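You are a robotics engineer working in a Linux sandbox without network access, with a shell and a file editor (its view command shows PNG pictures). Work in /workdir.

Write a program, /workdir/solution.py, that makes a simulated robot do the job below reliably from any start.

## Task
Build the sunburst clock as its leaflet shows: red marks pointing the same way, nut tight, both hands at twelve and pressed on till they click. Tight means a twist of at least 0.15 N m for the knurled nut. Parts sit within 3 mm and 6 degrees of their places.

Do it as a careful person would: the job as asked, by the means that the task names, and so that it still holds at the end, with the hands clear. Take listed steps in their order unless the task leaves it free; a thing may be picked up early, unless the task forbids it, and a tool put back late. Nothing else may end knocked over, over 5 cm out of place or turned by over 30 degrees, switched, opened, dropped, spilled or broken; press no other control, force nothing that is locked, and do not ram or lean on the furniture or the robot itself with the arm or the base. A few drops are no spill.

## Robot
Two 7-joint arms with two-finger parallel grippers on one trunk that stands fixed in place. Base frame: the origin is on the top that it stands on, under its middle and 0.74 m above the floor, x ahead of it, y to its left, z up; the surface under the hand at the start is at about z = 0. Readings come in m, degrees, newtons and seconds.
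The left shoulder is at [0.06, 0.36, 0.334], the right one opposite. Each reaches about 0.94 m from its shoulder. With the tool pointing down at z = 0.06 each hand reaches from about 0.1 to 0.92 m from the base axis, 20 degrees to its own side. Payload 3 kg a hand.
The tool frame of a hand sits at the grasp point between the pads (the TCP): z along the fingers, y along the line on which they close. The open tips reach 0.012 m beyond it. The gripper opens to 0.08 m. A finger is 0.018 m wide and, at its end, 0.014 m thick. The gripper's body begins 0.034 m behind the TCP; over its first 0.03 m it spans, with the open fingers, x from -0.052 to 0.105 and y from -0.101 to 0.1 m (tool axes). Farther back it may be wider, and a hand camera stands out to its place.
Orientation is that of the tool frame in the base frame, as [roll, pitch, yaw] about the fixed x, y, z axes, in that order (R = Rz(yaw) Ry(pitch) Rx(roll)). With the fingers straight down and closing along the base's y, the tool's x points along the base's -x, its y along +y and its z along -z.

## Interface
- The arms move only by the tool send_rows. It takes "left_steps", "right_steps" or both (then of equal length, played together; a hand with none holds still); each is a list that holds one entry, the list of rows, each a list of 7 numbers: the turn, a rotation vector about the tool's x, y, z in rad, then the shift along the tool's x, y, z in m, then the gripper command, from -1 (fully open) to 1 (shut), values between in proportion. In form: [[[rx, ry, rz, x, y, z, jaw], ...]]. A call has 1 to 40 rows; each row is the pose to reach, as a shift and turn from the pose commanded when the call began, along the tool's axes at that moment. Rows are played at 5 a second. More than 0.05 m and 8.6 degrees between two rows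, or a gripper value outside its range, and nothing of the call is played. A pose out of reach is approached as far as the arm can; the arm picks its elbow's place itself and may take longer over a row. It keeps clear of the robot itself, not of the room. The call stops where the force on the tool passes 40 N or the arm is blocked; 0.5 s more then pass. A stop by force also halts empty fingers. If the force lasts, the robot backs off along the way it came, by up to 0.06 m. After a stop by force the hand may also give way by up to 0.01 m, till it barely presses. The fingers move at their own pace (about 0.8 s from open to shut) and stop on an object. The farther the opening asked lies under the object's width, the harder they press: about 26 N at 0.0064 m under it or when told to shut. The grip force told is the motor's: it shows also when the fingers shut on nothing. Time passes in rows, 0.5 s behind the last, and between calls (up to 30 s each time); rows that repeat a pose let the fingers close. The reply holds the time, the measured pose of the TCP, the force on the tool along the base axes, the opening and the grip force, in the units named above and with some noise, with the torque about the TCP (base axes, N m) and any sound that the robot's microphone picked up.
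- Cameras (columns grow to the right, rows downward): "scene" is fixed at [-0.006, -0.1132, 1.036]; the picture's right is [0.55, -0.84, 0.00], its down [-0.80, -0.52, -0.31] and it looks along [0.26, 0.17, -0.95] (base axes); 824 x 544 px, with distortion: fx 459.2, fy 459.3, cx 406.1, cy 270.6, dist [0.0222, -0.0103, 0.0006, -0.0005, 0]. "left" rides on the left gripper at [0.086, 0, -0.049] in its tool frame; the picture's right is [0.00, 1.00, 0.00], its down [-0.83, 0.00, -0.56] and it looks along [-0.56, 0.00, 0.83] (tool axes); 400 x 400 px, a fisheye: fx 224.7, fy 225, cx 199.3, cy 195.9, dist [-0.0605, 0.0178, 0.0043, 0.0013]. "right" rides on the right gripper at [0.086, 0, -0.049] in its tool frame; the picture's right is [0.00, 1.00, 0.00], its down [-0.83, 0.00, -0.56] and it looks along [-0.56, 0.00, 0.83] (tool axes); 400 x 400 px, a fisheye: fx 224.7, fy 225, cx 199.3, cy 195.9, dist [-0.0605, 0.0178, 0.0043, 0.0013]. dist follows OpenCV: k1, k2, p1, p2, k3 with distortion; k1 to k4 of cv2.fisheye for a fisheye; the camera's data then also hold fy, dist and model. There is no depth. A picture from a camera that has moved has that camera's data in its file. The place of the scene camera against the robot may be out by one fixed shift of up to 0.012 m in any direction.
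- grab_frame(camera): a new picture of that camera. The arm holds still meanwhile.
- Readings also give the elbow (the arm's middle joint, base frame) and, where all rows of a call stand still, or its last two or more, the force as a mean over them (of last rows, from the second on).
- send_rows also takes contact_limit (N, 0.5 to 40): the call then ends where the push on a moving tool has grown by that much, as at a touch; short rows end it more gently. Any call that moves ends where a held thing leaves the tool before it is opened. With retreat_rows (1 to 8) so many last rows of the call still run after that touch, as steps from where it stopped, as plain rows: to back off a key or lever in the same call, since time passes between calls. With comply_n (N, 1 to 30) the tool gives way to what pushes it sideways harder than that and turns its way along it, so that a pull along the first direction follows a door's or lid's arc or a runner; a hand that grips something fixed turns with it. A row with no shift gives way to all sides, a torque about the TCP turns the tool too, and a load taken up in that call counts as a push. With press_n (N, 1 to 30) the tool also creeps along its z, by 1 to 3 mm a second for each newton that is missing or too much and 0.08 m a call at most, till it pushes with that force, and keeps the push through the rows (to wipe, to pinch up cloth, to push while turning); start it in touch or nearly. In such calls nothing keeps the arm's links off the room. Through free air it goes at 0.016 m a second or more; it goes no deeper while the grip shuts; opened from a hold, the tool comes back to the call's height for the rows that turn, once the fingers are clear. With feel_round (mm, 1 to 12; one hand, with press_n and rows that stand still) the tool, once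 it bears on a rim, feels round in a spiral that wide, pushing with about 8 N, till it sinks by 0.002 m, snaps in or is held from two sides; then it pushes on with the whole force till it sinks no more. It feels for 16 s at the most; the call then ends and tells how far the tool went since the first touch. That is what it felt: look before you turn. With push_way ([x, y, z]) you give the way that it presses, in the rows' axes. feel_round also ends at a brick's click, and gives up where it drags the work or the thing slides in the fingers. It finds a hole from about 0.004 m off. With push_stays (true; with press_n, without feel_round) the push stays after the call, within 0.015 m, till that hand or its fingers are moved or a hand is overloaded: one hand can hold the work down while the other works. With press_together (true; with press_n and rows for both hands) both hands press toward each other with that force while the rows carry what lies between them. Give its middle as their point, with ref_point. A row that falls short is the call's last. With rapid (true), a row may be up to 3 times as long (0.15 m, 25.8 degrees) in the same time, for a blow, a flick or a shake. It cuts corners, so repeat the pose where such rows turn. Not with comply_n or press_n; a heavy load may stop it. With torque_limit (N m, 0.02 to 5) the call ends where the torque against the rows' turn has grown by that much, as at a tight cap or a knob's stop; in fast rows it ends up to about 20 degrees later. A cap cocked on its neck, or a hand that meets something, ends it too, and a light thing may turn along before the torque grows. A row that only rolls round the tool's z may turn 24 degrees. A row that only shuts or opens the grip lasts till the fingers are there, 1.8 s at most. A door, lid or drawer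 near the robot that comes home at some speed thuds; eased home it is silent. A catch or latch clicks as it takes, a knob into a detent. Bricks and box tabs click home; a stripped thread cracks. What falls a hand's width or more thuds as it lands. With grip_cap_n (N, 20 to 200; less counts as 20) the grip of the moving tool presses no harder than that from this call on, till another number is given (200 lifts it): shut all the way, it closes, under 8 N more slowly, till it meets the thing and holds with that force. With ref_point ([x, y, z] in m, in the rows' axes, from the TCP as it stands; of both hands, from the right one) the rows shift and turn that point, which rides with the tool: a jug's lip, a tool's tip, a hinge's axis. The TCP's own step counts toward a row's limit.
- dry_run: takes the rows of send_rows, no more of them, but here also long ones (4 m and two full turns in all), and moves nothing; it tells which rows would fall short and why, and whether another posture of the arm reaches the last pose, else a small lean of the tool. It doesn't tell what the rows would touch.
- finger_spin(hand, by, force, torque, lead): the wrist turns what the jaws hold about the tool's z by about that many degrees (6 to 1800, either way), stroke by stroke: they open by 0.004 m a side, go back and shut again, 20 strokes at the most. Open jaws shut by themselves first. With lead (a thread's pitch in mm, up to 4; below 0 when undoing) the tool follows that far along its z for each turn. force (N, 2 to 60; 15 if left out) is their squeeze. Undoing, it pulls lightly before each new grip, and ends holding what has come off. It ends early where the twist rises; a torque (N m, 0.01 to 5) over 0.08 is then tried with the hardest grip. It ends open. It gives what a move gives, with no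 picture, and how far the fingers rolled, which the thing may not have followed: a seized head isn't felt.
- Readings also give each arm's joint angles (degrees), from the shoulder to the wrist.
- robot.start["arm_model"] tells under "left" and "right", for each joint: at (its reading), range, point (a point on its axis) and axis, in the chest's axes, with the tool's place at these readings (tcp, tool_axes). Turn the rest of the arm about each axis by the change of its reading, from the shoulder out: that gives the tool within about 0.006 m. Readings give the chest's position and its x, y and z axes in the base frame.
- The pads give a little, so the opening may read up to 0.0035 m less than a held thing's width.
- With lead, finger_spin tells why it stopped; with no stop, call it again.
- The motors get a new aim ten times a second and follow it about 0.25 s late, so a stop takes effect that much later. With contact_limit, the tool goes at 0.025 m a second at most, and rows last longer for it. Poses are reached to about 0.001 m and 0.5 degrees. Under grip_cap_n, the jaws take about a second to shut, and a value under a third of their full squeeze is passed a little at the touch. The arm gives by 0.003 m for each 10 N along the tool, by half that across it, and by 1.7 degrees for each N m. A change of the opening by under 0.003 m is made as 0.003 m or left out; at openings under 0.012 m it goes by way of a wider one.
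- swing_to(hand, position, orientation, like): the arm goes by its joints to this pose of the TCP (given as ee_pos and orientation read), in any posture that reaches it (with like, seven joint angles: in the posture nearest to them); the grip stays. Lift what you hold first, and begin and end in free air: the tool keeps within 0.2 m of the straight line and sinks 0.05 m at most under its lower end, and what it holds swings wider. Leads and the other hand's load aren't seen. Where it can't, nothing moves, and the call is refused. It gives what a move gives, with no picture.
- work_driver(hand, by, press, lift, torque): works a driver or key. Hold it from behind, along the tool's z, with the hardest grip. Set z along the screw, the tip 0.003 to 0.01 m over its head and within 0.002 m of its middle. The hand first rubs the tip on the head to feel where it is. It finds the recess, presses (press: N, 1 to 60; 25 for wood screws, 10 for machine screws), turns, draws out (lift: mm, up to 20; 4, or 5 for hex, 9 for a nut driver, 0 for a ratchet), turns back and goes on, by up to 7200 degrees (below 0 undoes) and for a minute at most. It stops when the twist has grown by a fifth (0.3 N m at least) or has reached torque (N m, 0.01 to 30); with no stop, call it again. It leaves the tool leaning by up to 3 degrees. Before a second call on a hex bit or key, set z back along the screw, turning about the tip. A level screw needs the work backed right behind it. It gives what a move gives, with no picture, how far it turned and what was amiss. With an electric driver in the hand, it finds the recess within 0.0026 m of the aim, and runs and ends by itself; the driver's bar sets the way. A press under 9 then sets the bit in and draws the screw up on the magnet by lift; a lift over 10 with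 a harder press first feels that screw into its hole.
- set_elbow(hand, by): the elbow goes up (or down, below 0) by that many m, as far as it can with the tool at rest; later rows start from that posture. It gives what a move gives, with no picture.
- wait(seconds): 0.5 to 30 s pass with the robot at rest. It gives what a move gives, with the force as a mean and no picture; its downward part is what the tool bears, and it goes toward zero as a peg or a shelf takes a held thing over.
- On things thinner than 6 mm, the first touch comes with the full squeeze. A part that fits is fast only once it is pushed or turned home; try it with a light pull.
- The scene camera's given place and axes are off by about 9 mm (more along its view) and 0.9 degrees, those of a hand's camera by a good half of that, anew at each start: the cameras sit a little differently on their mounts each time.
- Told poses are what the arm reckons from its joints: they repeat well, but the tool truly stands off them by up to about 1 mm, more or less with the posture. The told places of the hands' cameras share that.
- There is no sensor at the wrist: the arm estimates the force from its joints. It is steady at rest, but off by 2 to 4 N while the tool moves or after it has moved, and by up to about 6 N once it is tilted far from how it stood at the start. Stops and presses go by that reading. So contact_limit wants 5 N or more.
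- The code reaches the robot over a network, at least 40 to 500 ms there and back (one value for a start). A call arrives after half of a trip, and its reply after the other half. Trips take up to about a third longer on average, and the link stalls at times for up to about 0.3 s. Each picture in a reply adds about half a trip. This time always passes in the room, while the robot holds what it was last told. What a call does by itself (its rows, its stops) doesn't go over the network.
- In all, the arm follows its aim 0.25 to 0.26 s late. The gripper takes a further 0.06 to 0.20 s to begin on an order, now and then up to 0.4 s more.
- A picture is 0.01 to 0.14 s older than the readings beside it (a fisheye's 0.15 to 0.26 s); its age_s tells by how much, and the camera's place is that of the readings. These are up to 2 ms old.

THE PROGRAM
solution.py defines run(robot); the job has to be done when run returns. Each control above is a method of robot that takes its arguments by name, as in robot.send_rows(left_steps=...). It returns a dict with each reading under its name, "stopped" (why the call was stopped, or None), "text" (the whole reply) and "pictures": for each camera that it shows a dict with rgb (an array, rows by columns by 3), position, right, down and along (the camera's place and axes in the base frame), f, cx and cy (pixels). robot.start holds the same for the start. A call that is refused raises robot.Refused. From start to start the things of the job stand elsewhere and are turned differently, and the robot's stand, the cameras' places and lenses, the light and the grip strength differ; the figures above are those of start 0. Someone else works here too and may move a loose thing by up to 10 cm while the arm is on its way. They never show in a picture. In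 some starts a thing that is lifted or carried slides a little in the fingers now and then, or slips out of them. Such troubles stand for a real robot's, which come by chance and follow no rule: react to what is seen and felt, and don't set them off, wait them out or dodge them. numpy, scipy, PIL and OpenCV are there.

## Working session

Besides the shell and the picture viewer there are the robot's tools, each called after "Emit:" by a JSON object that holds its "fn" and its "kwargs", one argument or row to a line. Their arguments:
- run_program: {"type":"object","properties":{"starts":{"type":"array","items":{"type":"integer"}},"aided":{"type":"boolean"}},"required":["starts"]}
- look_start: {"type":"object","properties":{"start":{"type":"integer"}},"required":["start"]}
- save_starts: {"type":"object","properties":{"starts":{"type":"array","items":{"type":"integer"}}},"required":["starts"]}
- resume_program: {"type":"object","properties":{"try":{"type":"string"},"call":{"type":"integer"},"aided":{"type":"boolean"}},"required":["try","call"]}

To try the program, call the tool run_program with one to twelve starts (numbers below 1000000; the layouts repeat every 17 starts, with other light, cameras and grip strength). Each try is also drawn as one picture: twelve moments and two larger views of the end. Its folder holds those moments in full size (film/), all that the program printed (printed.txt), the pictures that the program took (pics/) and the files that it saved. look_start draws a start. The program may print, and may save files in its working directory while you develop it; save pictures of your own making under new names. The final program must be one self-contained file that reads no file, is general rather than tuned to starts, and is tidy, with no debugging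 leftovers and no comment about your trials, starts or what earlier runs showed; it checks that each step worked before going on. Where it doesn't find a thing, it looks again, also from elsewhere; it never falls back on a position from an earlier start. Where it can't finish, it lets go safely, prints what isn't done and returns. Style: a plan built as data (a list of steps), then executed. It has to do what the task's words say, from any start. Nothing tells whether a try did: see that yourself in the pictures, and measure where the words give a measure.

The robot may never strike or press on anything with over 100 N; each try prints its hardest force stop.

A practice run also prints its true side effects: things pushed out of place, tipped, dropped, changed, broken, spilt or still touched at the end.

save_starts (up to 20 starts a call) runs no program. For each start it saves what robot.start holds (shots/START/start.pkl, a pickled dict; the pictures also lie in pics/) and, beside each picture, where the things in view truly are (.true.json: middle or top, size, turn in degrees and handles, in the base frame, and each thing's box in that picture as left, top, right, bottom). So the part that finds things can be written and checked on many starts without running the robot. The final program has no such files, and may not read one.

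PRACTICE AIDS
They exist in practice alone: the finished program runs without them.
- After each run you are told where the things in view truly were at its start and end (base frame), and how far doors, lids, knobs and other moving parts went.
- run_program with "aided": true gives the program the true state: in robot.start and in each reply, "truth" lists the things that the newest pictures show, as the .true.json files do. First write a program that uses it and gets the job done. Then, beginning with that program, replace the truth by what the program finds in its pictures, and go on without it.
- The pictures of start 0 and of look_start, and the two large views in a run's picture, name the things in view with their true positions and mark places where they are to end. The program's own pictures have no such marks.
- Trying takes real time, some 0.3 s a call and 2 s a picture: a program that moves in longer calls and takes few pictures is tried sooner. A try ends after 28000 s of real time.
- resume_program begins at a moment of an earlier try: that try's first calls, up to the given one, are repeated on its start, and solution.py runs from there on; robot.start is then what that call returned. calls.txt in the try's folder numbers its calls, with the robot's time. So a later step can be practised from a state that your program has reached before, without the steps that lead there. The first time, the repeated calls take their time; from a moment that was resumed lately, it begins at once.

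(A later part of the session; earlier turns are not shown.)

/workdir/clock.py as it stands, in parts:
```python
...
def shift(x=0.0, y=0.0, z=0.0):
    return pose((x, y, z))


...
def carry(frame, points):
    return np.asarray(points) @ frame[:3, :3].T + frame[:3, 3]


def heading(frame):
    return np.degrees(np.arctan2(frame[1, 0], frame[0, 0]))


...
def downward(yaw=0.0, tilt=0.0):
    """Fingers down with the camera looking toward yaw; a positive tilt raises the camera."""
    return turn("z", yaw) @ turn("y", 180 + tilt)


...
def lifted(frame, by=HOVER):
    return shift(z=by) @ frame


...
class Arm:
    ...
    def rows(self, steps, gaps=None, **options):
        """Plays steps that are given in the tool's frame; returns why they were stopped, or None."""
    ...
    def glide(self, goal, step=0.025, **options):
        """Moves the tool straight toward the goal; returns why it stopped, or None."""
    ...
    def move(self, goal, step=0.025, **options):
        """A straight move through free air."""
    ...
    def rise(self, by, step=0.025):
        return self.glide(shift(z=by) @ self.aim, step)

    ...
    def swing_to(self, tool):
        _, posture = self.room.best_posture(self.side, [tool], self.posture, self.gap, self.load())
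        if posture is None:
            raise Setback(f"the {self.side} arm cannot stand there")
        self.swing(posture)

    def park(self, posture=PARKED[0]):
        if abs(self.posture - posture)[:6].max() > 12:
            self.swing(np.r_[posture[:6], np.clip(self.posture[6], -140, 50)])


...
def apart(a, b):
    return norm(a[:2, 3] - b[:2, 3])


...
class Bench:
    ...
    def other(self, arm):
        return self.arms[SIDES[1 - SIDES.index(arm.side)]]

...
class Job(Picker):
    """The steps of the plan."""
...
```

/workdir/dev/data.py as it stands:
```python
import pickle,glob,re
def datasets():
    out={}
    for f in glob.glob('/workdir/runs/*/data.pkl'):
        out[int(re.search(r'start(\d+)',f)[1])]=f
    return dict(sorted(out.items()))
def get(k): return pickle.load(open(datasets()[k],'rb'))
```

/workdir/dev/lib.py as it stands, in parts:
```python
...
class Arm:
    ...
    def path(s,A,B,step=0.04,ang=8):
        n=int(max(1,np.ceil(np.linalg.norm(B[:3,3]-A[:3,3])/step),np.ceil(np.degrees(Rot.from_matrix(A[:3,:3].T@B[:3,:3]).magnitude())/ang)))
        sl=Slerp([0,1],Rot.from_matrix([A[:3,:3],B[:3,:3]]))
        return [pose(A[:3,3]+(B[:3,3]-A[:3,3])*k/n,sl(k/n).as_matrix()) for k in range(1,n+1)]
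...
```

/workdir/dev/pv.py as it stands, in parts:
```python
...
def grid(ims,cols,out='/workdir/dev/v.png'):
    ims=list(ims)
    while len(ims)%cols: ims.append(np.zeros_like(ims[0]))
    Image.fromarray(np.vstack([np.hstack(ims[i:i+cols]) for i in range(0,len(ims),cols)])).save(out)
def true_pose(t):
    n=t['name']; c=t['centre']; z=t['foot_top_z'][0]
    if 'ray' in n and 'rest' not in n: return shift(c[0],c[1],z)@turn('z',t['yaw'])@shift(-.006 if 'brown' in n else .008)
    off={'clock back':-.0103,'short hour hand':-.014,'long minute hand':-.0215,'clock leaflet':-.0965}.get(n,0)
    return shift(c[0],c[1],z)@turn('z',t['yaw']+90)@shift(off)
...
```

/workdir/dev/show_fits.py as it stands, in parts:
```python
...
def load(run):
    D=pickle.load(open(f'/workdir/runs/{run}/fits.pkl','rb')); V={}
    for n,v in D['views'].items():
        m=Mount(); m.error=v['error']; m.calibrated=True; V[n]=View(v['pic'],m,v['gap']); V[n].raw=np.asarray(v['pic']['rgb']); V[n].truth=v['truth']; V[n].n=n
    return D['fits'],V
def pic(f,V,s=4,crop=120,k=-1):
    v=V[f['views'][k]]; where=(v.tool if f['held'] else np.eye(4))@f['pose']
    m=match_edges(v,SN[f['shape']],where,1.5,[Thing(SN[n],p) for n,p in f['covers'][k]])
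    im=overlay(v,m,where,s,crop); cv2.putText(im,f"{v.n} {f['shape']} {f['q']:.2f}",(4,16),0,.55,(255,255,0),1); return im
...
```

Emit:
{"fn": "run_program", "kwargs": {
  "starts": [18]
}}

```text
start 18: the program ran to its end; ended at 198 s after 130 calls; force stops 0; side effects: none; picture: runs/045_start18/film.png
truly, at the start (base frame, m): clock back middle [0.351, 0.135, 0.028], turned -98.0 degrees; long brown ray middle [0.247, 0.404, 0.014], turned 97.0 degrees; long brown ray middle [0.339, 0.419, 0.014], turned 99.0 degrees; long brown ray middle [0.431, 0.434, 0.014], turned 101.0 degrees; short teal ray middle [0.295, 0.398, 0.014], turned 97.0 degrees; short teal ray middle [0.388, 0.413, 0.014], turned 99.0 degrees; short teal ray middle [0.48, 0.428, 0.014], turned 101.0 degrees; clock dial middle [0.409, -0.141, 0.007], turned -68.0 degrees; knurled nut middle [0.284, -0.172, 0.005], turned -100.0 degrees; short hour hand middle [0.234, -0.076, 0.005], turned 9.0 degrees; long minute hand middle [0.079, -0.2, 0.005], turned 18.0 degrees; clock leaflet middle [0.615, 0.105, 0.133], turned -90.0 degrees; ray rest middle [0.361, 0.413, 0.005], turned -81.0 degrees; star middle [0.24, 0.55, 0.035], turned -90.0 degrees; yellow peg light middle [0.259, 0.597, 0.025], turned -150.0 degrees; red peg light middle [0.221, 0.597, 0.025], turned -150.0 degrees
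truly, at the end (base frame, m): clock back middle [0.351, 0.135, 0.028], turned -98.0 degrees; long brown ray middle [0.247, 0.404, 0.014], turned 97.0 degrees; long brown ray middle [0.339, 0.419, 0.014], turned 99.0 degrees; long brown ray middle [0.431, 0.434, 0.014], turned 101.0 degrees; short teal ray middle [0.295, 0.398, 0.014], turned 97.0 degrees; short teal ray middle [0.388, 0.413, 0.014], turned 99.0 degrees; short teal ray middle [0.48, 0.428, 0.014], turned 101.0 degrees; clock dial middle [0.409, -0.141, 0.007], turned -68.0 degrees; knurled nut middle [0.284, -0.172, 0.005], turned -100.0 degrees; short hour hand middle [0.234, -0.076, 0.005], turned 9.0 degrees; long minute hand middle [0.079, -0.2, 0.005], turned 18.0 degrees; clock leaflet middle [0.615, 0.105, 0.133], turned -90.0 degrees; yellow peg light middle [0.259, 0.669, 0.025], turned 130.0 degrees; yellow peg light middle [0.259, 0.705, 0.025], turned 90.0 degrees; yellow peg light middle [0.259, 0.633, 0.025], turned 170.0 degrees; medium tree tier middle [0.395, 0.685, 0.031], turned -108.0 degrees
left 1 [0.4 0.8 0.3] [-0.9 -0.6 -0.1] [ 0.3 -0.5  0.5] [ 0.2 -0.6  0.2] [-0.1  0.1  0.5]
left 1 [ 0.5  0.2 -0.7] [0.5 0.1 0.9] [-0.5  0.  -0.8] [-0.6  0.2 -0.9] [ 0.1 -0.2  0.5]
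left 1 [0.1 0.1 0.3] [ 0.  -0.2 -0.6] [ 0.3 -0.1  0. ] [ 0.1 -0.2  0.4] [-0.3 -0.   1. ]
left 1 [-0.1 -0.5  0. ] [-0.1  0.6  0.6] [-0.1 -0.6 -0.4] [ 0.  -0.7 -0.5] [ 0.9 -0.4 -0.2]
left 0.5 [-0.5 -0.1  0.4] [ 0.8 -0.1 -0.2] [-0.3  0.1  0.3] [-0.3  0.1  0. ] [ 0.   0.2 -0.5]
left 0.5 [-0.2  0.7 -0.2] [ 0.7 -0.4  0.3] [ 0.2 -0.3 -0.4] [ 0.4 -0.1 -0.7] [ 0.2 -0.1 -0.5]
left 0.5 [0.3 0.2 0.5] [-0.   0.2 -0.2] [0.1 0.  0.2] [0.2 0.1 0.1] [-0.1 -0.9  0.6]
left 0.5 [ 0.8 -0.5  0.1] [-0.7  0.7 -0.2] [ 0.3 -0.2  0.1] [ 0.3 -0.2  0. ] [ 0.3 -0.1 -0.4]
right 1 [-0.3 -0.3 -0.6] [0.6 0.4 0.1] [-0.2 -0.3  0.6] [-0.1 -0.1  0.8] [0.2 0.  0.5]
right 1 [ 0.1 -0.1  0.2] [ 0.1 -0.3  0.5] [-0.8  0.  -0.2] [-1.1 -0.1 -0.7] [0.5 0.1 0.5]
right 1 [-0.  -0.   0.3] [ 0.3  0.4 -0.3] [-0.2 -0.9  0.3] [-0.1 -1.1  0.2] [0.2 0.1 0.3]
right 1 [-0.4 -0.3  0. ] [0.5 0.9 0. ] [ 0.3 -0.3  0.4] [ 0.4 -0.3  0.4] [ 0.8 -0.4 -0.2]
right 0.5 [ 0.6 -0.2  0.3] [-0.5 -0.   0.1] [-0.4 -0.  -0.7] [ 0.7 -0.1 -0.6] [-0.1 -0.  -0.1]
right 0.5 [0.5 0.6 0.2] [-1.  -0.4 -0.8] [0.4 0.4 0.7] [0.4 0.5 0.7] [0.5 0.5 0. ]
right 0.5 [ 0.2  0.6 -0.4] [-0.  -0.5 -0.1] [-0.  -0.6  0.5] [-0.  -0.4  0.1] [ 0.1 -0.4  0.9]
right 0.5 [ 0.3 -0.4  0.1] [-0.3 -0.2 -0.2] [-0.1 -0.3  0.4] [-0.3 -0.2  0.5] [ 0.  -0.3 -0.3]
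```

```bash
cd /workdir; cat > dev/probe10.py <<'EOF'
import sys,pickle; sys.path[:0]=['/workdir','/workdir/dev']
import clock as C, numpy as np
np.set_printoptions(precision=1,suppress=True,linewidth=250)
MM=1e-3
def run(robot):
    job=C.Job(robot); rng=np.random.default_rng(1)
    for a in job.arms.values(): a.rise(0.05)
    for side,xy,yaw in (('left',(0.27,0.0),-90),):
        arm=job.arms[side]; job.other(arm).park()
        base=C.shift(*xy,0.25)@C.downward(yaw)
        arm.swing_to(base); arm.move(base)
        g=arm.aim
        for name,v,n in (('z.5',(0,0,.5),1),('z1',(0,0,1),1),('z1.4',(0,0,1.4),1),('z1.8',(0,0,1.8),1),('z2.2',(0,0,2.2),1),('z3/6',(0,0,3),6),('x.5',(.5,0,0),1),('y.5',(0,.5,0),1),('x1',(1,0,0),1),('xz',(.5,.5,.7),1),('+-y.5',None,1),('+-z1',None,1)):
            errs=[]
            for k in range(7):
                w=np.array(v if v else ((0,.5*(-1)**k,0) if 'y' in name else (0,0,(-1)**k)))*MM
                arm.rows([C.shift(*(w*(j+1)/n)) for j in range(n)]); g=g@C.shift(*w)
                errs.append((arm.tool[:3,3]-g[:3,3])*1e3)
            print(name,*errs)
EOF
```

```text
(no output)
```

Emit:
{"fn": "run_program", "kwargs": {
  "starts": [18]
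}}

```text
start 18: the program ran to its end; ended at 86 s after 92 calls; force stops 0; side effects: none; picture: runs/046_start18/film.png
truly, at the start (base frame, m): clock back middle [0.351, 0.135, 0.028], turned -98.0 degrees; long brown ray middle [0.247, 0.404, 0.014], turned 97.0 degrees; long brown ray middle [0.339, 0.419, 0.014], turned 99.0 degrees; long brown ray middle [0.431, 0.434, 0.014], turned 101.0 degrees; short teal ray middle [0.295, 0.398, 0.014], turned 97.0 degrees; short teal ray middle [0.388, 0.413, 0.014], turned 99.0 degrees; short teal ray middle [0.48, 0.428, 0.014], turned 101.0 degrees; clock dial middle [0.409, -0.141, 0.007], turned -68.0 degrees; knurled nut middle [0.284, -0.172, 0.005], turned -100.0 degrees; short hour hand middle [0.234, -0.076, 0.005], turned 9.0 degrees; long minute hand middle [0.079, -0.2, 0.005], turned 18.0 degrees; clock leaflet middle [0.615, 0.105, 0.133], turned -90.0 degrees; ray rest middle [0.361, 0.413, 0.005], turned -81.0 degrees; star middle [0.24, 0.55, 0.035], turned -90.0 degrees; yellow peg light middle [0.259, 0.597, 0.025], turned -150.0 degrees; red peg light middle [0.221, 0.597, 0.025], turned -150.0 degrees
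truly, at the end (base frame, m): clock back middle [0.351, 0.135, 0.028], turned -98.0 degrees; long brown ray middle [0.247, 0.404, 0.014], turned 97.0 degrees; long brown ray middle [0.339, 0.419, 0.014], turned 99.0 degrees; long brown ray middle [0.431, 0.434, 0.014], turned 101.0 degrees; short teal ray middle [0.295, 0.398, 0.014], turned 97.0 degrees; short teal ray middle [0.388, 0.413, 0.014], turned 99.0 degrees; short teal ray middle [0.48, 0.428, 0.014], turned 101.0 degrees; clock dial middle [0.409, -0.141, 0.007], turned -68.0 degrees; knurled nut middle [0.284, -0.172, 0.005], turned -100.0 degrees; short hour hand middle [0.234, -0.076, 0.005], turned 9.0 degrees; long minute hand middle [0.079, -0.2, 0.005], turned 18.0 degrees; clock leaflet middle [0.615, 0.105, 0.133], turned -90.0 degrees; ray rest middle [0.361, 0.413, 0.005], turned -81.0 degrees
z.5 [0.1 0.1 0.5] [ 0.4  0.1 -0.3] [0.3 0.2 0.2] [ 0.5  0.2 -0.3] [0.4 0.2 0.3] [ 0.2  0.1 -0.3] [0.2 0.1 0.3]
z1 [0.3 0.1 0.2] [0.3 0.1 0. ] [ 0.1  0.3 -0.1] [0.1 0.4 0.1] [ 0.3  0.2 -0.2] [ 0.1  0.1 -0.3] [ 0.3  0.2 -0.3]
z1.4 [0.4 0.1 0.3] [0.3 0.5 0.5] [ 0.2  0.2 -0.2] [0.1 0.2 0.1] [0.3 0.2 0.2] [0.5 0.1 0.3] [0.2 0.1 0.3]
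z1.8 [0.6 0.1 0.1] [ 0.4  0.2 -0.2] [0.4 0.3 0.5] [-0.6  0.2 -0.2] [0.1 0.1 0.3] [ 0.   0.1 -0.1] [0.2 0.1 0.2]
z2.2 [0.1 0.2 0.2] [0.2 0.2 0.4] [ 0.1 -0.3  0.4] [ 0.2 -0.1  0.3] [ 0.2 -0.1  0.5] [ 0.1 -0.2  0.2] [ 0.4 -0.2  0.2]
z3/6 [ 0.3 -0.3  0.3] [ 0.4 -0.3 -0.3] [ 0.2 -0.2  0.6] [ 0.1 -0.3  0.2] [-0.1 -0.1  0. ] [ 0.1 -0.1 -0.4] [ 0.  -0.1  0.7]
x.5 [ 0.  -0.6  0.8] [0.2 0.  0.8] [ 0.2 -0.5  0.7] [ 0.2 -0.1  0.7] [ 0.1 -0.6  0.7] [0.2 0.  0.7] [ 0.2 -0.5  0.6]
y.5 [-0.3 -0.5  0.6] [ 0.4 -0.4  0.4] [-0.1 -0.4  0.4] [0.  0.1 0.6] [ 0.4 -0.4  0.3] [-0.1 -0.4  0.3] [ 0.4 -0.4  0.3]
x1 [ 0.6 -0.3  0.5] [ 0.7 -0.2  0.4] [ 0.5 -0.4  0.4] [-0.4 -0.3  0.5] [-0.1 -0.3  0.5] [-0.2 -0.3  0.4] [ 0.  -0.4  0.4]
xz [0.4 0.2 0.1] [-0.2 -0.4  0.9] [-0.4  0.2  0.2] [ 0.  -0.5  0. ] [-0.2  0.2  0.6] [ 0.2 -0.6  0.4] [-0.2  0.  -0.1]
+-y.5 [ 0.4 -0.1 -0.1] [-0.3  0.1 -0.4] [ 0.3  0.  -0.1] [ 0.7  0.  -0.2] [ 0.2  0.  -0.1] [ 0.7  0.  -0.2] [ 0.2  0.  -0.1]
+-z1 [ 0.3  0.1 -0.3] [0.1 0.1 0.3] [0.2 0.1 0.1] [0.2 0.3 0.3] [0.2 0.1 0.3] [ 0.2 -0.1  0.2] [0.4 0.3 0. ]
```

```bash
cd /workdir; cat dev/show_fits.py; cat dev/hubpics.py; cat dev/pv.py; for r in 036_start17 036_start18 036_start22; do grep -E "in_place .*hand" runs/$r/log.txt | cut -c1-150; done
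```

```text
import sys; sys.path[:0]=['/workdir','/workdir/dev']
from pv import *
import pickle
SN={x.name:x for x in(BACK,DIAL,NUT,BROWN_RAY,TEAL_RAY,HOUR_HAND,MINUTE_HAND)}
def load(run):
    D=pickle.load(open(f'/workdir/runs/{run}/fits.pkl','rb')); V={}
    for n,v in D['views'].items():
        m=Mount(); m.error=v['error']; m.calibrated=True; V[n]=View(v['pic'],m,v['gap']); V[n].raw=np.asarray(v['pic']['rgb']); V[n].truth=v['truth']; V[n].n=n
    return D['fits'],V
def pic(f,V,s=4,crop=120,k=-1):
    v=V[f['views'][k]]; where=(v.tool if f['held'] else np.eye(4))@f['pose']
    m=match_edges(v,SN[f['shape']],where,1.5,[Thing(SN[n],p) for n,p in f['covers'][k]])
    im=overlay(v,m,where,s,crop); cv2.putText(im,f"{v.n} {f['shape']} {f['q']:.2f}",(4,16),0,.55,(255,255,0),1); return im
if __name__=='__main__':
    F,V=load(sys.argv[1]); name=sys.argv[2]; s=int(sys.argv[3]); crop=int(sys.argv[4]); want=list(map(int,sys.argv[5:]))
    last={f['views'][-1]:f for f in F if name in f['shape'] and (not want or f['views'][-1] in want)}
    grid([pic(f,V,s,crop) for f in list(last.values())[:16]],4)
import sys,pickle; sys.path[:0]=['/workdir','/workdir/dev']
import clock as C, numpy as np, cv2
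tiles=[]
for run,ns in (('036_start17',None),('036_start18',None)):
    D=pickle.load(open(f'runs/{run}/fits.pkl','rb'))
    ns=sorted({f['views'][0] for f in D['fits'] if f['shape']=='minute hand' and f['held']})[-2:]
    for n in ns:
        v=D['views'][n]; m=C.Mount(); m.error=v['error']; m.calibrated=True; view=C.View(v['pic'],m,v['gap'])
        c=view.pixels(C.carry(view.tool,np.array([0.012,0,0.01]))).round().astype(int)
        im=np.asarray(v['pic']['rgb'])[max(c[1]-60,0):c[1]+70,c[0]-45:c[0]+45]
        im=(255*(im/255.)**0.6).astype(np.uint8)
        im=cv2.resize(im,None,fx=4,fy=4,interpolation=cv2.INTER_CUBIC); cv2.putText(im,f'{run[-2:]} {n}',(4,20),0,.7,(255,255,0),2); tiles.append(im)
cv2.imwrite('dev/hub.png',np.hstack(tiles)[...,::-1])
import sys,time; sys.path[:0]=['/workdir','/workdir/dev']
from clock import *
from data import *
from PIL import Image
np.set_printoptions(precision=2,suppress=True,linewidth=200)
def grid(ims,cols,out='/workdir/dev/v.png'):
    ims=list(ims)
    while len(ims)%cols: ims.append(np.zeros_like(ims[0]))
    Image.fromarray(np.vstack([np.hstack(ims[i:i+cols]) for i in range(0,len(ims),cols)])).save(out)
def true_pose(t):
    n=t['name']; c=t['centre']; z=t['foot_top_z'][0]
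    if 'ray' in n and 'rest' not in n: return shift(c[0],c[1],z)@turn('z',t['yaw'])@shift(-.006 if 'brown' in n else .008)
    off={'clock back':-.0103,'short hour hand':-.014,'long minute hand':-.0215,'clock leaflet':-.0965}.get(n,0)
    return shift(c[0],c[1],z)@turn('z',t['yaw']+90)@shift(off)
SH={'clock back':BACK,'short hour hand':HOUR_HAND,'long minute hand':MINUTE_HAND,'clock leaflet':LEAFLET,'clock dial':DIAL,'knurled nut':NUT,'long brown ray':BROWN_RAY,'short teal ray':TEAL_RAY}
def views(d,mounts=None):
    mounts=mounts or {s:Mount() for s in SIDES}; out=[]
    for s in d['shots']:
        v=View(s['pic'],mounts[s['side']],s['gap']); v.tag=s['tag']; v.side=s['side']; v.truth=s['truth']; v.raw=s['pic']['rgb']; out.append(v)
    return out
def tr(v,name,d=None):
    L=[t for t in v.truth if t['name']==name] or ([t for t in d['truth'] if t['name']==name] if d else [])
    return [true_pose(t) for t in L]
def err(A,B):
    return np.r_[(A[:3,3]-B[:3,3])*1e3,wrap(heading(A)-heading(B)),lean(A)]
def overlay(v,m,where,s=2,crop=None,size=None):
    im=cv2.resize(getattr(v,'raw',np.clip(v.image,0,255).astype(np.uint8)),None,fx=s,fy=s,interpolation=cv2.INTER_CUBIC)
    px=v.pixels(carry(where,m.points)); r=((px-m.pixels)*m.normals).sum(1)
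    for p,q,f,e in zip(px,m.pixels,m.found,r):
        col=(0,255,0) if f and abs(e)<.8 else (255,0,255) if f else (0,80,255)
        cv2.circle(im,tuple(np.round((p+.5)*s-.5).astype(int)),1,col,-1)
        if f and abs(e)>=.8: cv2.line(im,tuple(np.round((p+.5)*s-.5).astype(int)),tuple(np.round((q+.5)*s-.5).astype(int)),col,1)
    if crop:
        c=((px.max(0)+px.min(0))/2*s).astype(int) if len(px) else np.array([200*s]*2); h=crop*s//2
        im=np.pad(im,((h,h),(h,h),(0,0)))[c[1]:c[1]+2*h,c[0]:c[0]+2*h].copy()
    return im
import pickle
def cviews(k):
    d=get(k); V=views(d); C=pickle.load(open('/workdir/dev/cals.pkl','rb'))
    for v in V: v.mount.error=C[k,v.side][0]; v.mount.calibrated=True
    return d,V
   fit#425 in_place hour hand q=0.77 n=56 d=[-0.22 -0.21 -0.44 -0.63  0.06 -0.37] at=[263.28 -25.42  38.08]
   fit#489 in_place minute hand q=0.66 n=70 d=[-0.68  0.03  0.09  0.32 -1.77  0.18] at=[263.17 -26.13  47.78]
   fit#538 in_place hour hand q=0.82 n=56 d=[-0.43  0.42 -0.49  0.69  0.45 -1.48] at=[339.96 136.73  39.32]
   fit#607 in_place minute hand q=0.35 n=66 d=[-0.62  0.12  0.45  0.17 -0.88 -0.87] at=[337.65 134.72  48.91]
   fit#611 in_place minute hand q=0.43 n=68 d=[-2.62 -0.4  -0.46 -0.06 -0.25 -3.7 ] at=[335.25 134.85  47.98]
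   fit#614 in_place minute hand q=0.17 n=70 d=[-0.46 -0.39  0.34 -0.65  0.71 -2.83] at=[337.94 134.7   48.92]
   fit#492 in_place hour hand q=0.79 n=56 d=[-0.44  0.09 -0.56 -0.1  -0.49 -0.21] at=[291.58  65.58  38.8 ]
   fit#532 in_place minute hand q=0.70 n=70 d=[-0.82 -0.27  0.02 -0.29 -0.99  0.06] at=[291.63  65.23  48.26]
```

```bash
cd /workdir; cat > dev/t15.py <<'EOF'
import sys; sys.path[:0]=['/workdir','/workdir/dev']
from show_fits import *
ims=[]
for run,ns in (('036_start17',(471,474,489)),('036_start18',(583,591,607,611,614)),('036_start22',(519,532))):
    F,V=load(run)
    for n in ns:
        fs=[f for f in F if f['shape']=='minute hand' and f['views'][-1]==n]
        if not fs: print('none',run,n); continue
        f=fs[0]; v=V[n]; v.raw=(255*(v.raw/255.)**0.6).astype(np.uint8)
        ims.append(pic(f,V,3,130))
grid(ims,4)
EOF
python3 dev/t15.py
```

```text
(no output)
```

View /workdir/dev/v.png

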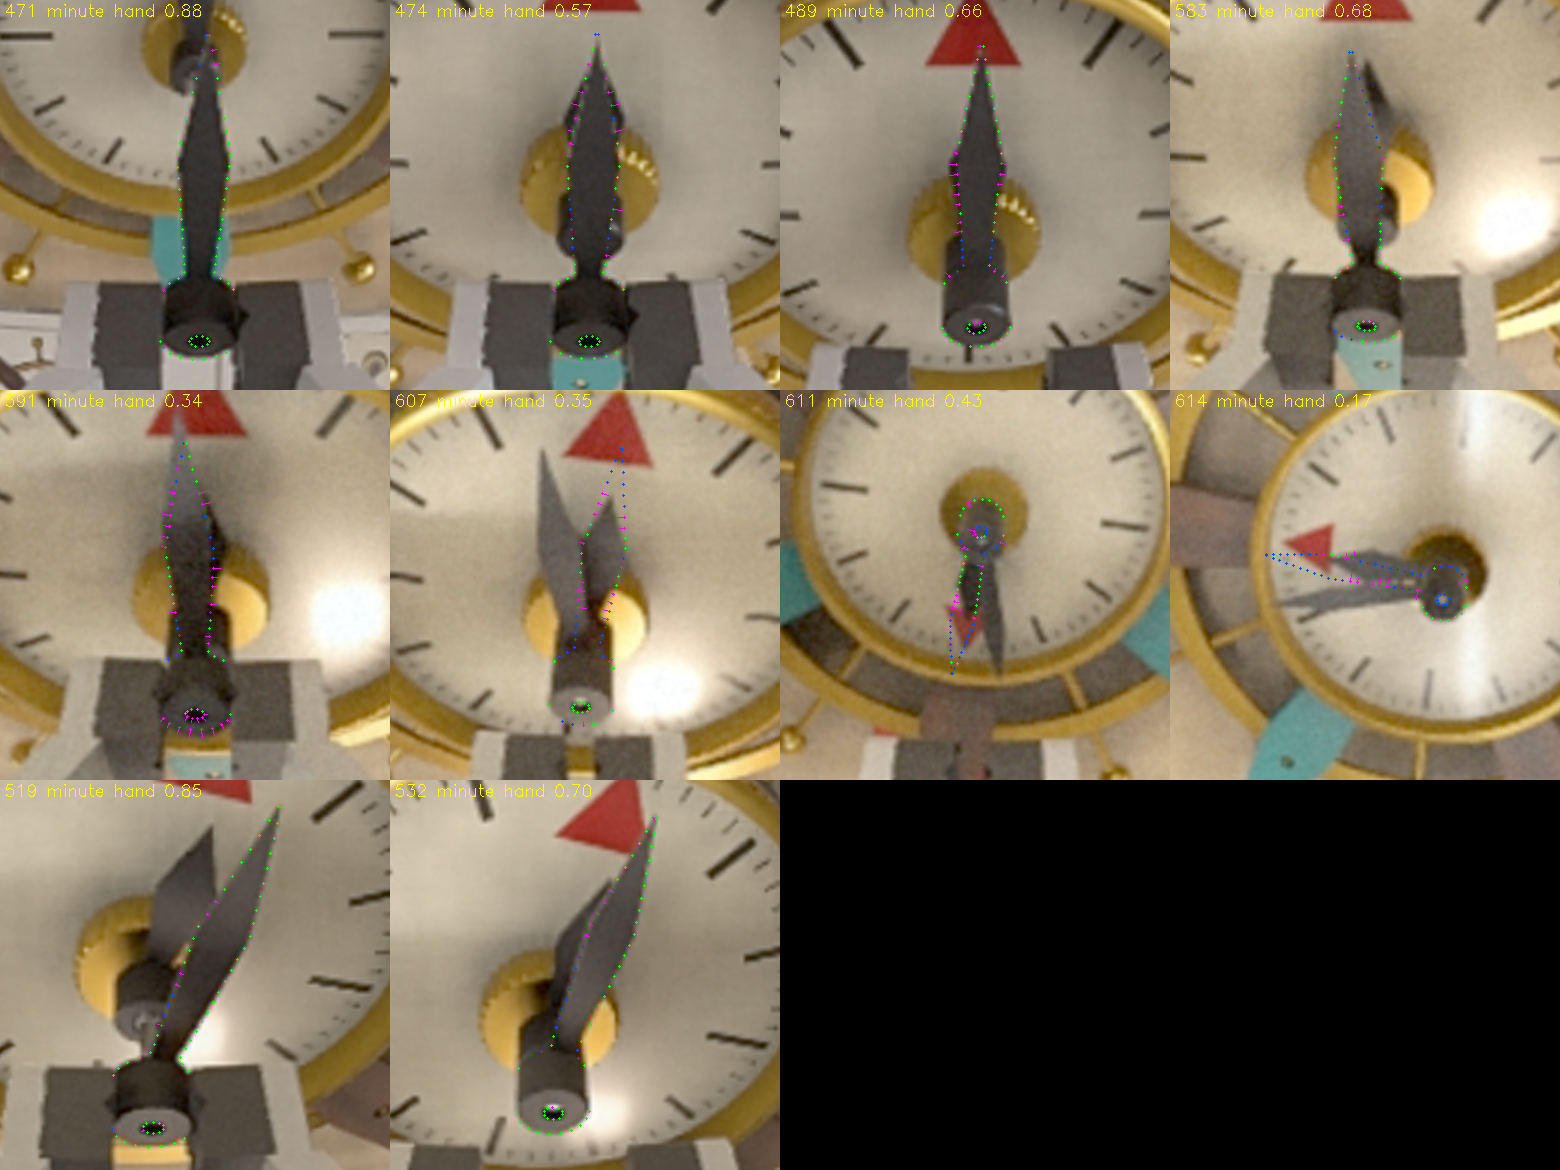

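```bash
cd /workdir; awk '/^ #588/,/fit#607/' runs/036_start18/log.txt | grep -v fit_held | cut -c1-250; cat > dev/t15.py <<'EOF'
import sys; sys.path[:0]=['/workdir','/workdir/dev']
from show_fits import *
F,V=load('036_start18'); ims=[]
for n in sorted(V):
    if 583<=n<=607:
        print(n,[(t['name'][:8],t['centre'],t['yaw'],t['tilt']) for t in V[n].truth if 'hand' in t['name'] or 'back' in t['name']])
        ims.append(cv2.resize((255*(V[n].raw/255.)**0.6).astype(np.uint8)[30:300,80:320],None,fx=1.6,fy=1.6))
grid(ims,4)
EOF
python3 dev/t15.py
```

```text
 #588 lower l {'press_n': 8, 'feel_round': 2.0} z=64.0 F=[0.6, 0.5, 1.5] T=0.32 gap=0.0112/25.1 ['the left tool went since the first touch: [-0.0026, -0.0006, -0.0051]', 'stopped in row 12 (left hand): it sank and bears again, or is held from two sid
   offset [-2.78 -1.76  1.32  0.01  0.24  0.07]
   fit#591 see_back clock back q=0.80 n=238 d=[-1.6  -1.68 -0.43  0.02 -0.01  0.08] at=[338.42 134.96   0.62]
   offset [-1.35  0.14  3.24 -0.35 11.94  1.44]
 #593 press_home l {'press_n': 19} z=57.4 F=[0.0, 2.6, 11.3] T=0.39 gap=0.0114/25.7 
   fit#600 see_back clock back q=0.73 n=312 d=[-0.44  0.26 -0.02  0.07  0.06 -0.07] at=[338.02 135.27   0.61]
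 #601 stand_on_axis l {'contact_limit': 8.0} z=86.1 F=[1.0, -0.9, 1.6] T=0.26 gap=0.0046/0.1 
 #602 push_with_tips l {'contact_limit': 6.0} z=71.4 F=[0.6, 0.0, 0.4] T=0.14 gap=0.0046/0.1 ['stopped in row 17 (left hand): the force on the tool changed by as much as was asked; the commanded pose now l']
 #603 press_home l {'press_n': 22} z=70.2 F=[-4.0, 3.5, 20.1] T=0.22 gap=0.0046/0.3 ['heard: snap']
   fit#607 see_back clock back q=0.80 n=265 d=[ 0.4  -0.67 -0.15 -0.05 -0.07  0.08] at=[338.33 134.55   0.46]
583 [('clock ba', [0.351, 0.135, 0.028], -98.0, 0), ('short ho', [0.354, 0.135, 0.044], -99.0, 0), ('long min', [0.364, 0.133, 0.066], -98.0, 0)]
591 [('clock ba', [0.349, 0.134, 0.028], -98.0, 0), ('short ho', [0.352, 0.133, 0.044], -99.0, 0), ('long min', [0.36, 0.133, 0.051], -96.0, 15)]
600 [('clock ba', [0.349, 0.134, 0.028], -98.0, 0), ('short ho', [0.352, 0.133, 0.044], -99.0, 0), ('long min', [0.36, 0.137, 0.054], -84.0, 0)]
607 [('clock ba', [0.349, 0.134, 0.028], -98.0, 0), ('short ho', [0.352, 0.133, 0.044], -99.0, 0), ('long min', [0.36, 0.137, 0.053], -85.0, 0)]
```

```bash
cd /workdir; cat > dev/probe10.py <<'EOF'
import sys,pickle; sys.path[:0]=['/workdir','/workdir/dev']
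import clock as C, numpy as np
np.set_printoptions(precision=1,suppress=True,linewidth=250)
MM=1e-3
def run(robot):
    job=C.Job(robot); rng=np.random.default_rng(1)
    for a in job.arms.values(): a.rise(0.05)
    for side,xy,yaw in (('left',(0.27,0.0),-90),('right',(0.3,-0.1),0)):
        arm=job.arms[side]; job.other(arm).park()
        base=C.shift(*xy,0.15)@C.downward(yaw)
        arm.swing_to(C.lifted(base,0.05))
        for gain in (0,.6,1)*4:
            goal=C.shift(*rng.normal(0,1.5*MM,2))@base
            arm.move(C.lifted(goal,0.004),0.005,contact_limit=8)
            goal=C.shift(*rng.normal(0,.5*MM,2))@goal
            g=C.lifted(goal,1.5*MM); arm.glide(g,MM); errs=[C.apart(arm.tool,g)*1e3]
            for k in range(6 if gain else 0):
                if C.apart(arm.tool,g)<.3*MM: break
                arm.aim=C.shift(*(gain*(arm.tool-g)[:2,3]))@arm.aim
                arm.glide(g,MM); errs.append(C.apart(arm.tool,g)*1e3)
            fin=[]
            for h in (-1,):
                g=C.lifted(goal,h*MM); arm.glide(g,MM,contact_limit=6); fin.append(C.apart(arm.tool,g)*1e3)
            print(side,gain,np.array(errs),np.array(fin))
            arm.rise(0.02)
EOF
```

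```text
(no output)
```

Emit:
{"fn": "run_program", "kwargs": {
  "starts": [18]
}}

```text
start 18: the program ran to its end; ended at 181 s after 158 calls; force stops 0; side effects: none; picture: runs/047_start18/film.png
truly, at the start (base frame, m): clock back middle [0.351, 0.135, 0.028], turned -98.0 degrees; long brown ray middle [0.247, 0.404, 0.014], turned 97.0 degrees; long brown ray middle [0.339, 0.419, 0.014], turned 99.0 degrees; long brown ray middle [0.431, 0.434, 0.014], turned 101.0 degrees; short teal ray middle [0.295, 0.398, 0.014], turned 97.0 degrees; short teal ray middle [0.388, 0.413, 0.014], turned 99.0 degrees; short teal ray middle [0.48, 0.428, 0.014], turned 101.0 degrees; clock dial middle [0.409, -0.141, 0.007], turned -68.0 degrees; knurled nut middle [0.284, -0.172, 0.005], turned -100.0 degrees; short hour hand middle [0.234, -0.076, 0.005], turned 9.0 degrees; long minute hand middle [0.079, -0.2, 0.005], turned 18.0 degrees; clock leaflet middle [0.615, 0.105, 0.133], turned -90.0 degrees; ray rest middle [0.361, 0.413, 0.005], turned -81.0 degrees; star middle [0.24, 0.55, 0.035], turned -90.0 degrees; yellow peg light middle [0.259, 0.597, 0.025], turned -150.0 degrees; red peg light middle [0.221, 0.597, 0.025], turned -150.0 degrees
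truly, at the end (base frame, m): clock back middle [0.351, 0.135, 0.028], turned -98.0 degrees; long brown ray middle [0.247, 0.404, 0.014], turned 97.0 degrees; long brown ray middle [0.339, 0.419, 0.014], turned 99.0 degrees; long brown ray middle [0.431, 0.434, 0.014], turned 101.0 degrees; short teal ray middle [0.295, 0.398, 0.014], turned 97.0 degrees; short teal ray middle [0.388, 0.413, 0.014], turned 99.0 degrees; short teal ray middle [0.48, 0.428, 0.014], turned 101.0 degrees; clock dial middle [0.409, -0.141, 0.007], turned -68.0 degrees; knurled nut middle [0.284, -0.172, 0.005], turned -100.0 degrees; short hour hand middle [0.234, -0.076, 0.005], turned 9.0 degrees; long minute hand middle [0.079, -0.2, 0.005], turned 18.0 degrees; clock leaflet middle [0.615, 0.105, 0.133], turned -90.0 degrees; yellow peg light middle [0.259, 0.669, 0.025], turned 130.0 degrees; yellow peg light middle [0.259, 0.705, 0.025], turned 90.0 degrees; yellow peg light middle [0.259, 0.633, 0.025], turned 170.0 degrees; medium tree tier middle [0.395, 0.685, 0.031], turned -108.0 degrees
left 0 [0.6] [0.8]
left 0.6 [0.3] [0.6]
left 1 [0.4 0.4 0.4 1.1 1.4 1.1 0.8] [0.6]
left 0 [1.] [0.5]
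left 0.6 [0.9 0.6 0.3] [0.2]
left 1 [0.1] [0.]
left 0 [0.4] [0.7]
left 0.6 [0.9 0.2] [0.5]
left 1 [0.6 0.5 1.  0.7 0.5 0.4 0.8] [0.6]
left 0 [0.8] [0.4]
left 0.6 [0.4 0.4 0.4 0.4 0.4 0.6 0.6] [0.2]
left 1 [0.5 0.5 0.8 0.3] [0.4]
right 0 [0.3] [1.6]
right 0.6 [0.9 0.4 0.4 0.5 0.3 0.4 0.8] [0.8]
right 1 [0.2] [0.3]
right 0 [0.7] [0.8]
right 0.6 [0.6 0.7 0.7 0.5 0.3 0.3 0.3] [0.6]
right 1 [0.1] [0.3]
right 0 [0.5] [0.7]
right 0.6 [0.8 0.3 0.2] [0.4]
right 1 [0.2] [0.3]
right 0 [0.9] [0.8]
right 0.6 [0.9 0.3 0.2] [0.3]
right 1 [0.3 0.3] [0.1]
```

```bash
cd /workdir; cat dev/data.py | head -30; ls shots | head -30; ls shots/0 shots/0/*; python3 - <<'EOF'
import sys,json,glob; sys.path[:0]=['/workdir','/workdir/dev']
from pv import *
for k in range(17):
    T={}
    for f in glob.glob(f'shots/{k}/**/*.true.json',recursive=True):
        j=json.load(open(f)); j=j if isinstance(j,list) else j.get('things',j)
        for t in j: T[(t['name'],tuple(t['centre']))]=t
    L=[t for t in T.values() if t['name']=='clock leaflet']
    if not L: print(k,'no leaflet'); continue
    P=inv(true_pose(L[0]))
    loc=lambda names:np.array([carry(P,t['centre'])[:2] for t in T.values() if any(n in t['name'] for n in names)])
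    kit=loc(['dial','nut','hand']); rays=loc([' ray']); back=loc(['back']); oth=[(t['name'][:9],(carry(P,t['centre'])[:2]*1e3).round()) for t in T.values() if not any(n in t['name'] for n in['dial','nut','hand','ray','back','clock leaf'])]
    print(k,'back',back*1e3,'kit',kit.min(0)*1e3,kit.max(0)*1e3,'rays',rays.min(0)*1e3,rays.max(0)*1e3,'others',min(oth,key=lambda o:o[1][1]) if oth else None,round(heading(inv(P))))
EOF
```

```text
import pickle,glob,re
def datasets():
    out={}
    for f in glob.glob('/workdir/runs/*/data.pkl'):
        out[int(re.search(r'start(\d+)',f)[1])]=f
    return dict(sorted(out.items()))
def get(k): return pickle.load(open(datasets()[k],'rb'))
0
1
10
11
12
13
14
15
16
2
3
4
5
6
7
8
9
shots/0/start.pkl

shots/0:
pics
start.pkl

shots/0/pics:
000_left.json
000_left.png
000_left.true.json
000_right.json
000_right.png
000_right.true.json
000_scene.json
000_scene.png
000_scene.true.json
0 back [[-170.12   44.33]] kit [-421.28 -293.65] [-147.9   -41.96] rays [-243.77  325.89] [ -9.19 342.08] others ('star', array([-215.,  473.])) 2
1 back [[-167.5   30. ]] kit [-439.5 -305. ] [-109.5 -181. ] rays [-271.5  293. ] [-38.5 329. ] others ('star', array([-278.,  445.])) 0
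2 back [[-280.5   71. ]] kit [-309.5 -293. ] [ -95.5 -109. ] rays [-314.5  313. ] [-80.5 331. ] others ('star', array([-288.,  460.])) 0
3 back [[-338.5   55. ]] kit [-405.5 -307. ] [-176.5 -140. ] rays [-333.5  284. ] [-101.5  329. ] others ('star', array([-288.,  460.])) 0
4 back [[-170.5   80. ]] kit [-438.5 -299. ] [-89.5 -31. ] rays [-232.5  295. ] [ -3.5 344. ] others ('star', array([-281.,  484.])) 0
5 back [[-259.1   -26.21]] kit [-322.5  -347.37] [-113.53 -263.03] rays [-363.14  220.04] [-132.38  262.02] others ('star', array([-281.,  411.])) -1
6 back [[-210.65   51.37]] kit [-455.48 -343.73] [-208.5  -108.38] rays [-283.22  300.84] [-50.65 341.47] others ('star', array([-265.,  453.])) 1
7 back [[-173.35   46.3 ]] kit [-405.11 -344.48] [-240.59   11.27] rays [-239.72  296.18] [-11.66 352.17] others ('star', array([-277.,  470.])) -1
8 back [[-214.72   58.17]] kit [-378.26 -380.69] [ -97.4  -129.65] rays [-244.33  289.47] [ -9.67 304.29] others ('star', array([-296.,  449.])) -2
9 back [[-235.7   119.55]] kit [-327.57 -237.71] [-103.29  -69.66] rays [-225.72  316.54] [ -1.07 386.39] others ('star', array([-240.,  511.])) 3
10 back [[-212.5   59. ]] kit [-355.5 -372. ] [-113.5 -125. ] rays [-336.5  306. ] [-102.5  344. ] others ('star', array([-288.,  460.])) 0
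11 back [[-210.5   71. ]] kit [-423.5 -239. ] [-139.5  -82. ] rays [-218.5  298. ] [ 12.5 347. ] others ('star', array([-282.,  485.])) 0
12 back [[-166.26   73.6 ]] kit [-400.43 -335.38] [ -88.95 -161.6 ] rays [-340.94  321.85] [-112.03  373.55] others None 1
13 back [[-165.59  117.44]] kit [-292.5  -232.82] [-91.5  -65.68] rays [-304.71  349.89] [-74.46 399.22] others ('star', array([-289.,  513.])) -1
14 back [[-277.28  235.37]] kit [-317.66  -62.56] [-94.93  44.34] rays [-182.43  387.39] [ 22.19 501.81] others ('star', array([-149.,  629.])) 9
15 back [[-192.5  106. ]] kit [-267.5 -284. ] [ -97.5 -158. ] rays [-329.5  358. ] [-95.5 391. ] others ('star', array([-282.,  501.])) 0
16 back [[-282.5   48. ]] kit [-458.5 -313. ] [-111.5  -94. ] rays [-380.5  282. ] [-145.5  297. ] others ('star', array([-288.,  460.])) 0
```

```bash
cd /workdir; python3 - <<'EOF'
import sys,json,glob,pickle; sys.path[:0]=['/workdir','/workdir/dev']
from pv import *
for run in ('036_start17','036_start18','036_start21','036_start22'):
    D=pickle.load(open(f'runs/{run}/fits.pkl','rb')); T={}
    for n,v in D['views'].items():
        for t in v['truth'] or []: T.setdefault(t['name'],t)
    P=inv(true_pose(T['clock leaflet'])); print(run, inv(P)[:2,3])
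    for n,t in T.items():
        if not any(k in n for k in('ray','hand','nut','dial','peg','tier')): print('  ',n,(carry(P,t['centre'])*1e3).round(),t.get('size'),t.get('foot_top_z'),t['yaw'])
EOF
grep -E "stopped" runs/036_start18/log.txt | grep -v "as much as was" | cut -c1-220 | tail -8;  grep -E "choice" runs/036_start21/log.txt | tail -4 | cut -c1-220
```

```text
036_start17 [ 0.42 -0.07]
   clock back [-170.   44.   28.] [0.278, 0.263, 0.056] [0.0, 0.056] 96.0
   clock leaflet [ 96.   0. 133.] [0.42, 0.193, 0.265] [0.0, 0.265] -88.0
   tree leaflet [178. 740. 133.] [0.42, 0.193, 0.265] [0.0, 0.265] -90.0
   tree base [-160.  771.   26.] [0.131, 0.131, 0.051] [0.0, 0.051] -90.0
   star [-215.  473.   35.] [0.044, 0.014, 0.057] [0.006, 0.063] -90.0
036_start18 [0.52 0.1 ]
   clock back [-167.   30.   28.] [0.278, 0.263, 0.056] [0.0, 0.056] -98.0
   clock leaflet [ 97.   0. 133.] [0.42, 0.193, 0.265] [0.0, 0.265] -90.0
   star [-278.  445.   35.] [0.044, 0.014, 0.057] [0.006, 0.063] -90.0
036_start21 [ 0.47 -0.08]
   clock back [-170.   80.   28.] [0.278, 0.263, 0.056] [0.0, 0.056] 174.0
   clock leaflet [ 97.   0. 133.] [0.42, 0.193, 0.265] [0.0, 0.265] -90.0
   tree leaflet [103. 764. 133.] [0.42, 0.193, 0.265] [0.0, 0.265] -90.0
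   tree base [-236.  784.   26.] [0.131, 0.131, 0.051] [0.0, 0.051] -90.0
   star [-281.  484.   35.] [0.044, 0.014, 0.057] [0.006, 0.063] -90.0
036_start22 [0.56 0.08]
   clock back [-259.  -26.   28.] [0.278, 0.263, 0.056] [0.0, 0.056] -107.0
   clock leaflet [ 97.   0. 133.] [0.42, 0.193, 0.265] [0.0, 0.265] -91.0
   star [-281.  411.   35.] [0.044, 0.014, 0.057] [0.006, 0.063] -90.0
 #588 lower l {'press_n': 8, 'feel_round': 2.0} z=64.0 F=[0.6, 0.5, 1.5] T=0.32 gap=0.0112/25.1 ['the left tool went since the first touch: [-0.0026, -0.0006, -0.0051]', 'stopped in row 12 (left hand): it sank and bears 
 #653 approach r {} z=155.3 F=[-9.8, -11.6, 4.1] T=0.29 gap=0.0207/0.2 ['stopped (right hand): the force on the tool passed its limit at 56 N (the readings are from after the stop); t']
 #656 approach r {} z=153.0 F=[1.2, -0.8, -0.2] T=0.01 gap=0.0235/0.1 ['stopped (right hand): the force on the tool passed its limit at 40 N (the readings are from after the stop); t']
 #658 approach r {} z=153.3 F=[-1.9, -2.3, 1.1] T=-0.04 gap=0.0183/0.1 ['stopped (right hand): the force on the tool passed its limit at 40 N (the readings are from after the stop); t']
 #661 approach r {} z=140.1 F=[0.4, -0.8, -0.3] T=0.02 gap=0.0185/0.0 ['stopped (right hand): the force on the tool passed its limit at 40 N (the readings are from after the stop); t']
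 #663 approach r {} z=143.1 F=[-9.0, -10.1, 1.8] T=-0.22 gap=0.0172/0.0 ['stopped (right hand): the force on the tool passed its limit at 44 N (the readings are from after the stop); t']
 #665 approach r {} z=140.0 F=[-6.4, -12.9, -1.3] T=-0.18 gap=0.0774/0.1 ['stopped (right hand): the force on the tool passed its limit at 40 N (the readings are from after the stop); t']
 #667 approach r {} z=140.9 F=[-6.9, -13.7, -2.3] T=-0.26 gap=0.0774/0.0 ['stopped (right hand): the force on the tool passed its limit at 46 N (the readings are from after the stop); t']
choice ('right', 'cost 14.6 drawback 6.8 yaw -105 tilt 10 x -0 open 23 parked -50.0', array([-31.,  41.,  -5., 100.,  21.,  36., -73.]), array([ 619.55, -747.31,    0.2 ]))
choice ('right', 'cost 8.3 drawback 2.6 yaw -110 tilt 0 x -15 open 49 parked -50.0', array([-26.,  41.,  -9.,  99.,   9.,  41., -56.]), array([ 619.55, -747.31,    0.2 ]))
choice ('right', 'cost 16.6 drawback 4.2 yaw -150 tilt 10 x -0 open 23 parked -50.0', array([-28.,  40.,  -7., 104.,  14.,  27., -22.]), array([ 619.55, -747.31,    0.2 ]))
choice ('right', 'cost 9.0 drawback 5.3 yaw 80 tilt 38 x -0 open 18 parked -50.0', array([-38.,  41.,  -1., 102.,  64.,  40.,  62.]), array([ 619.55, -747.31,    0.2 ]))
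```

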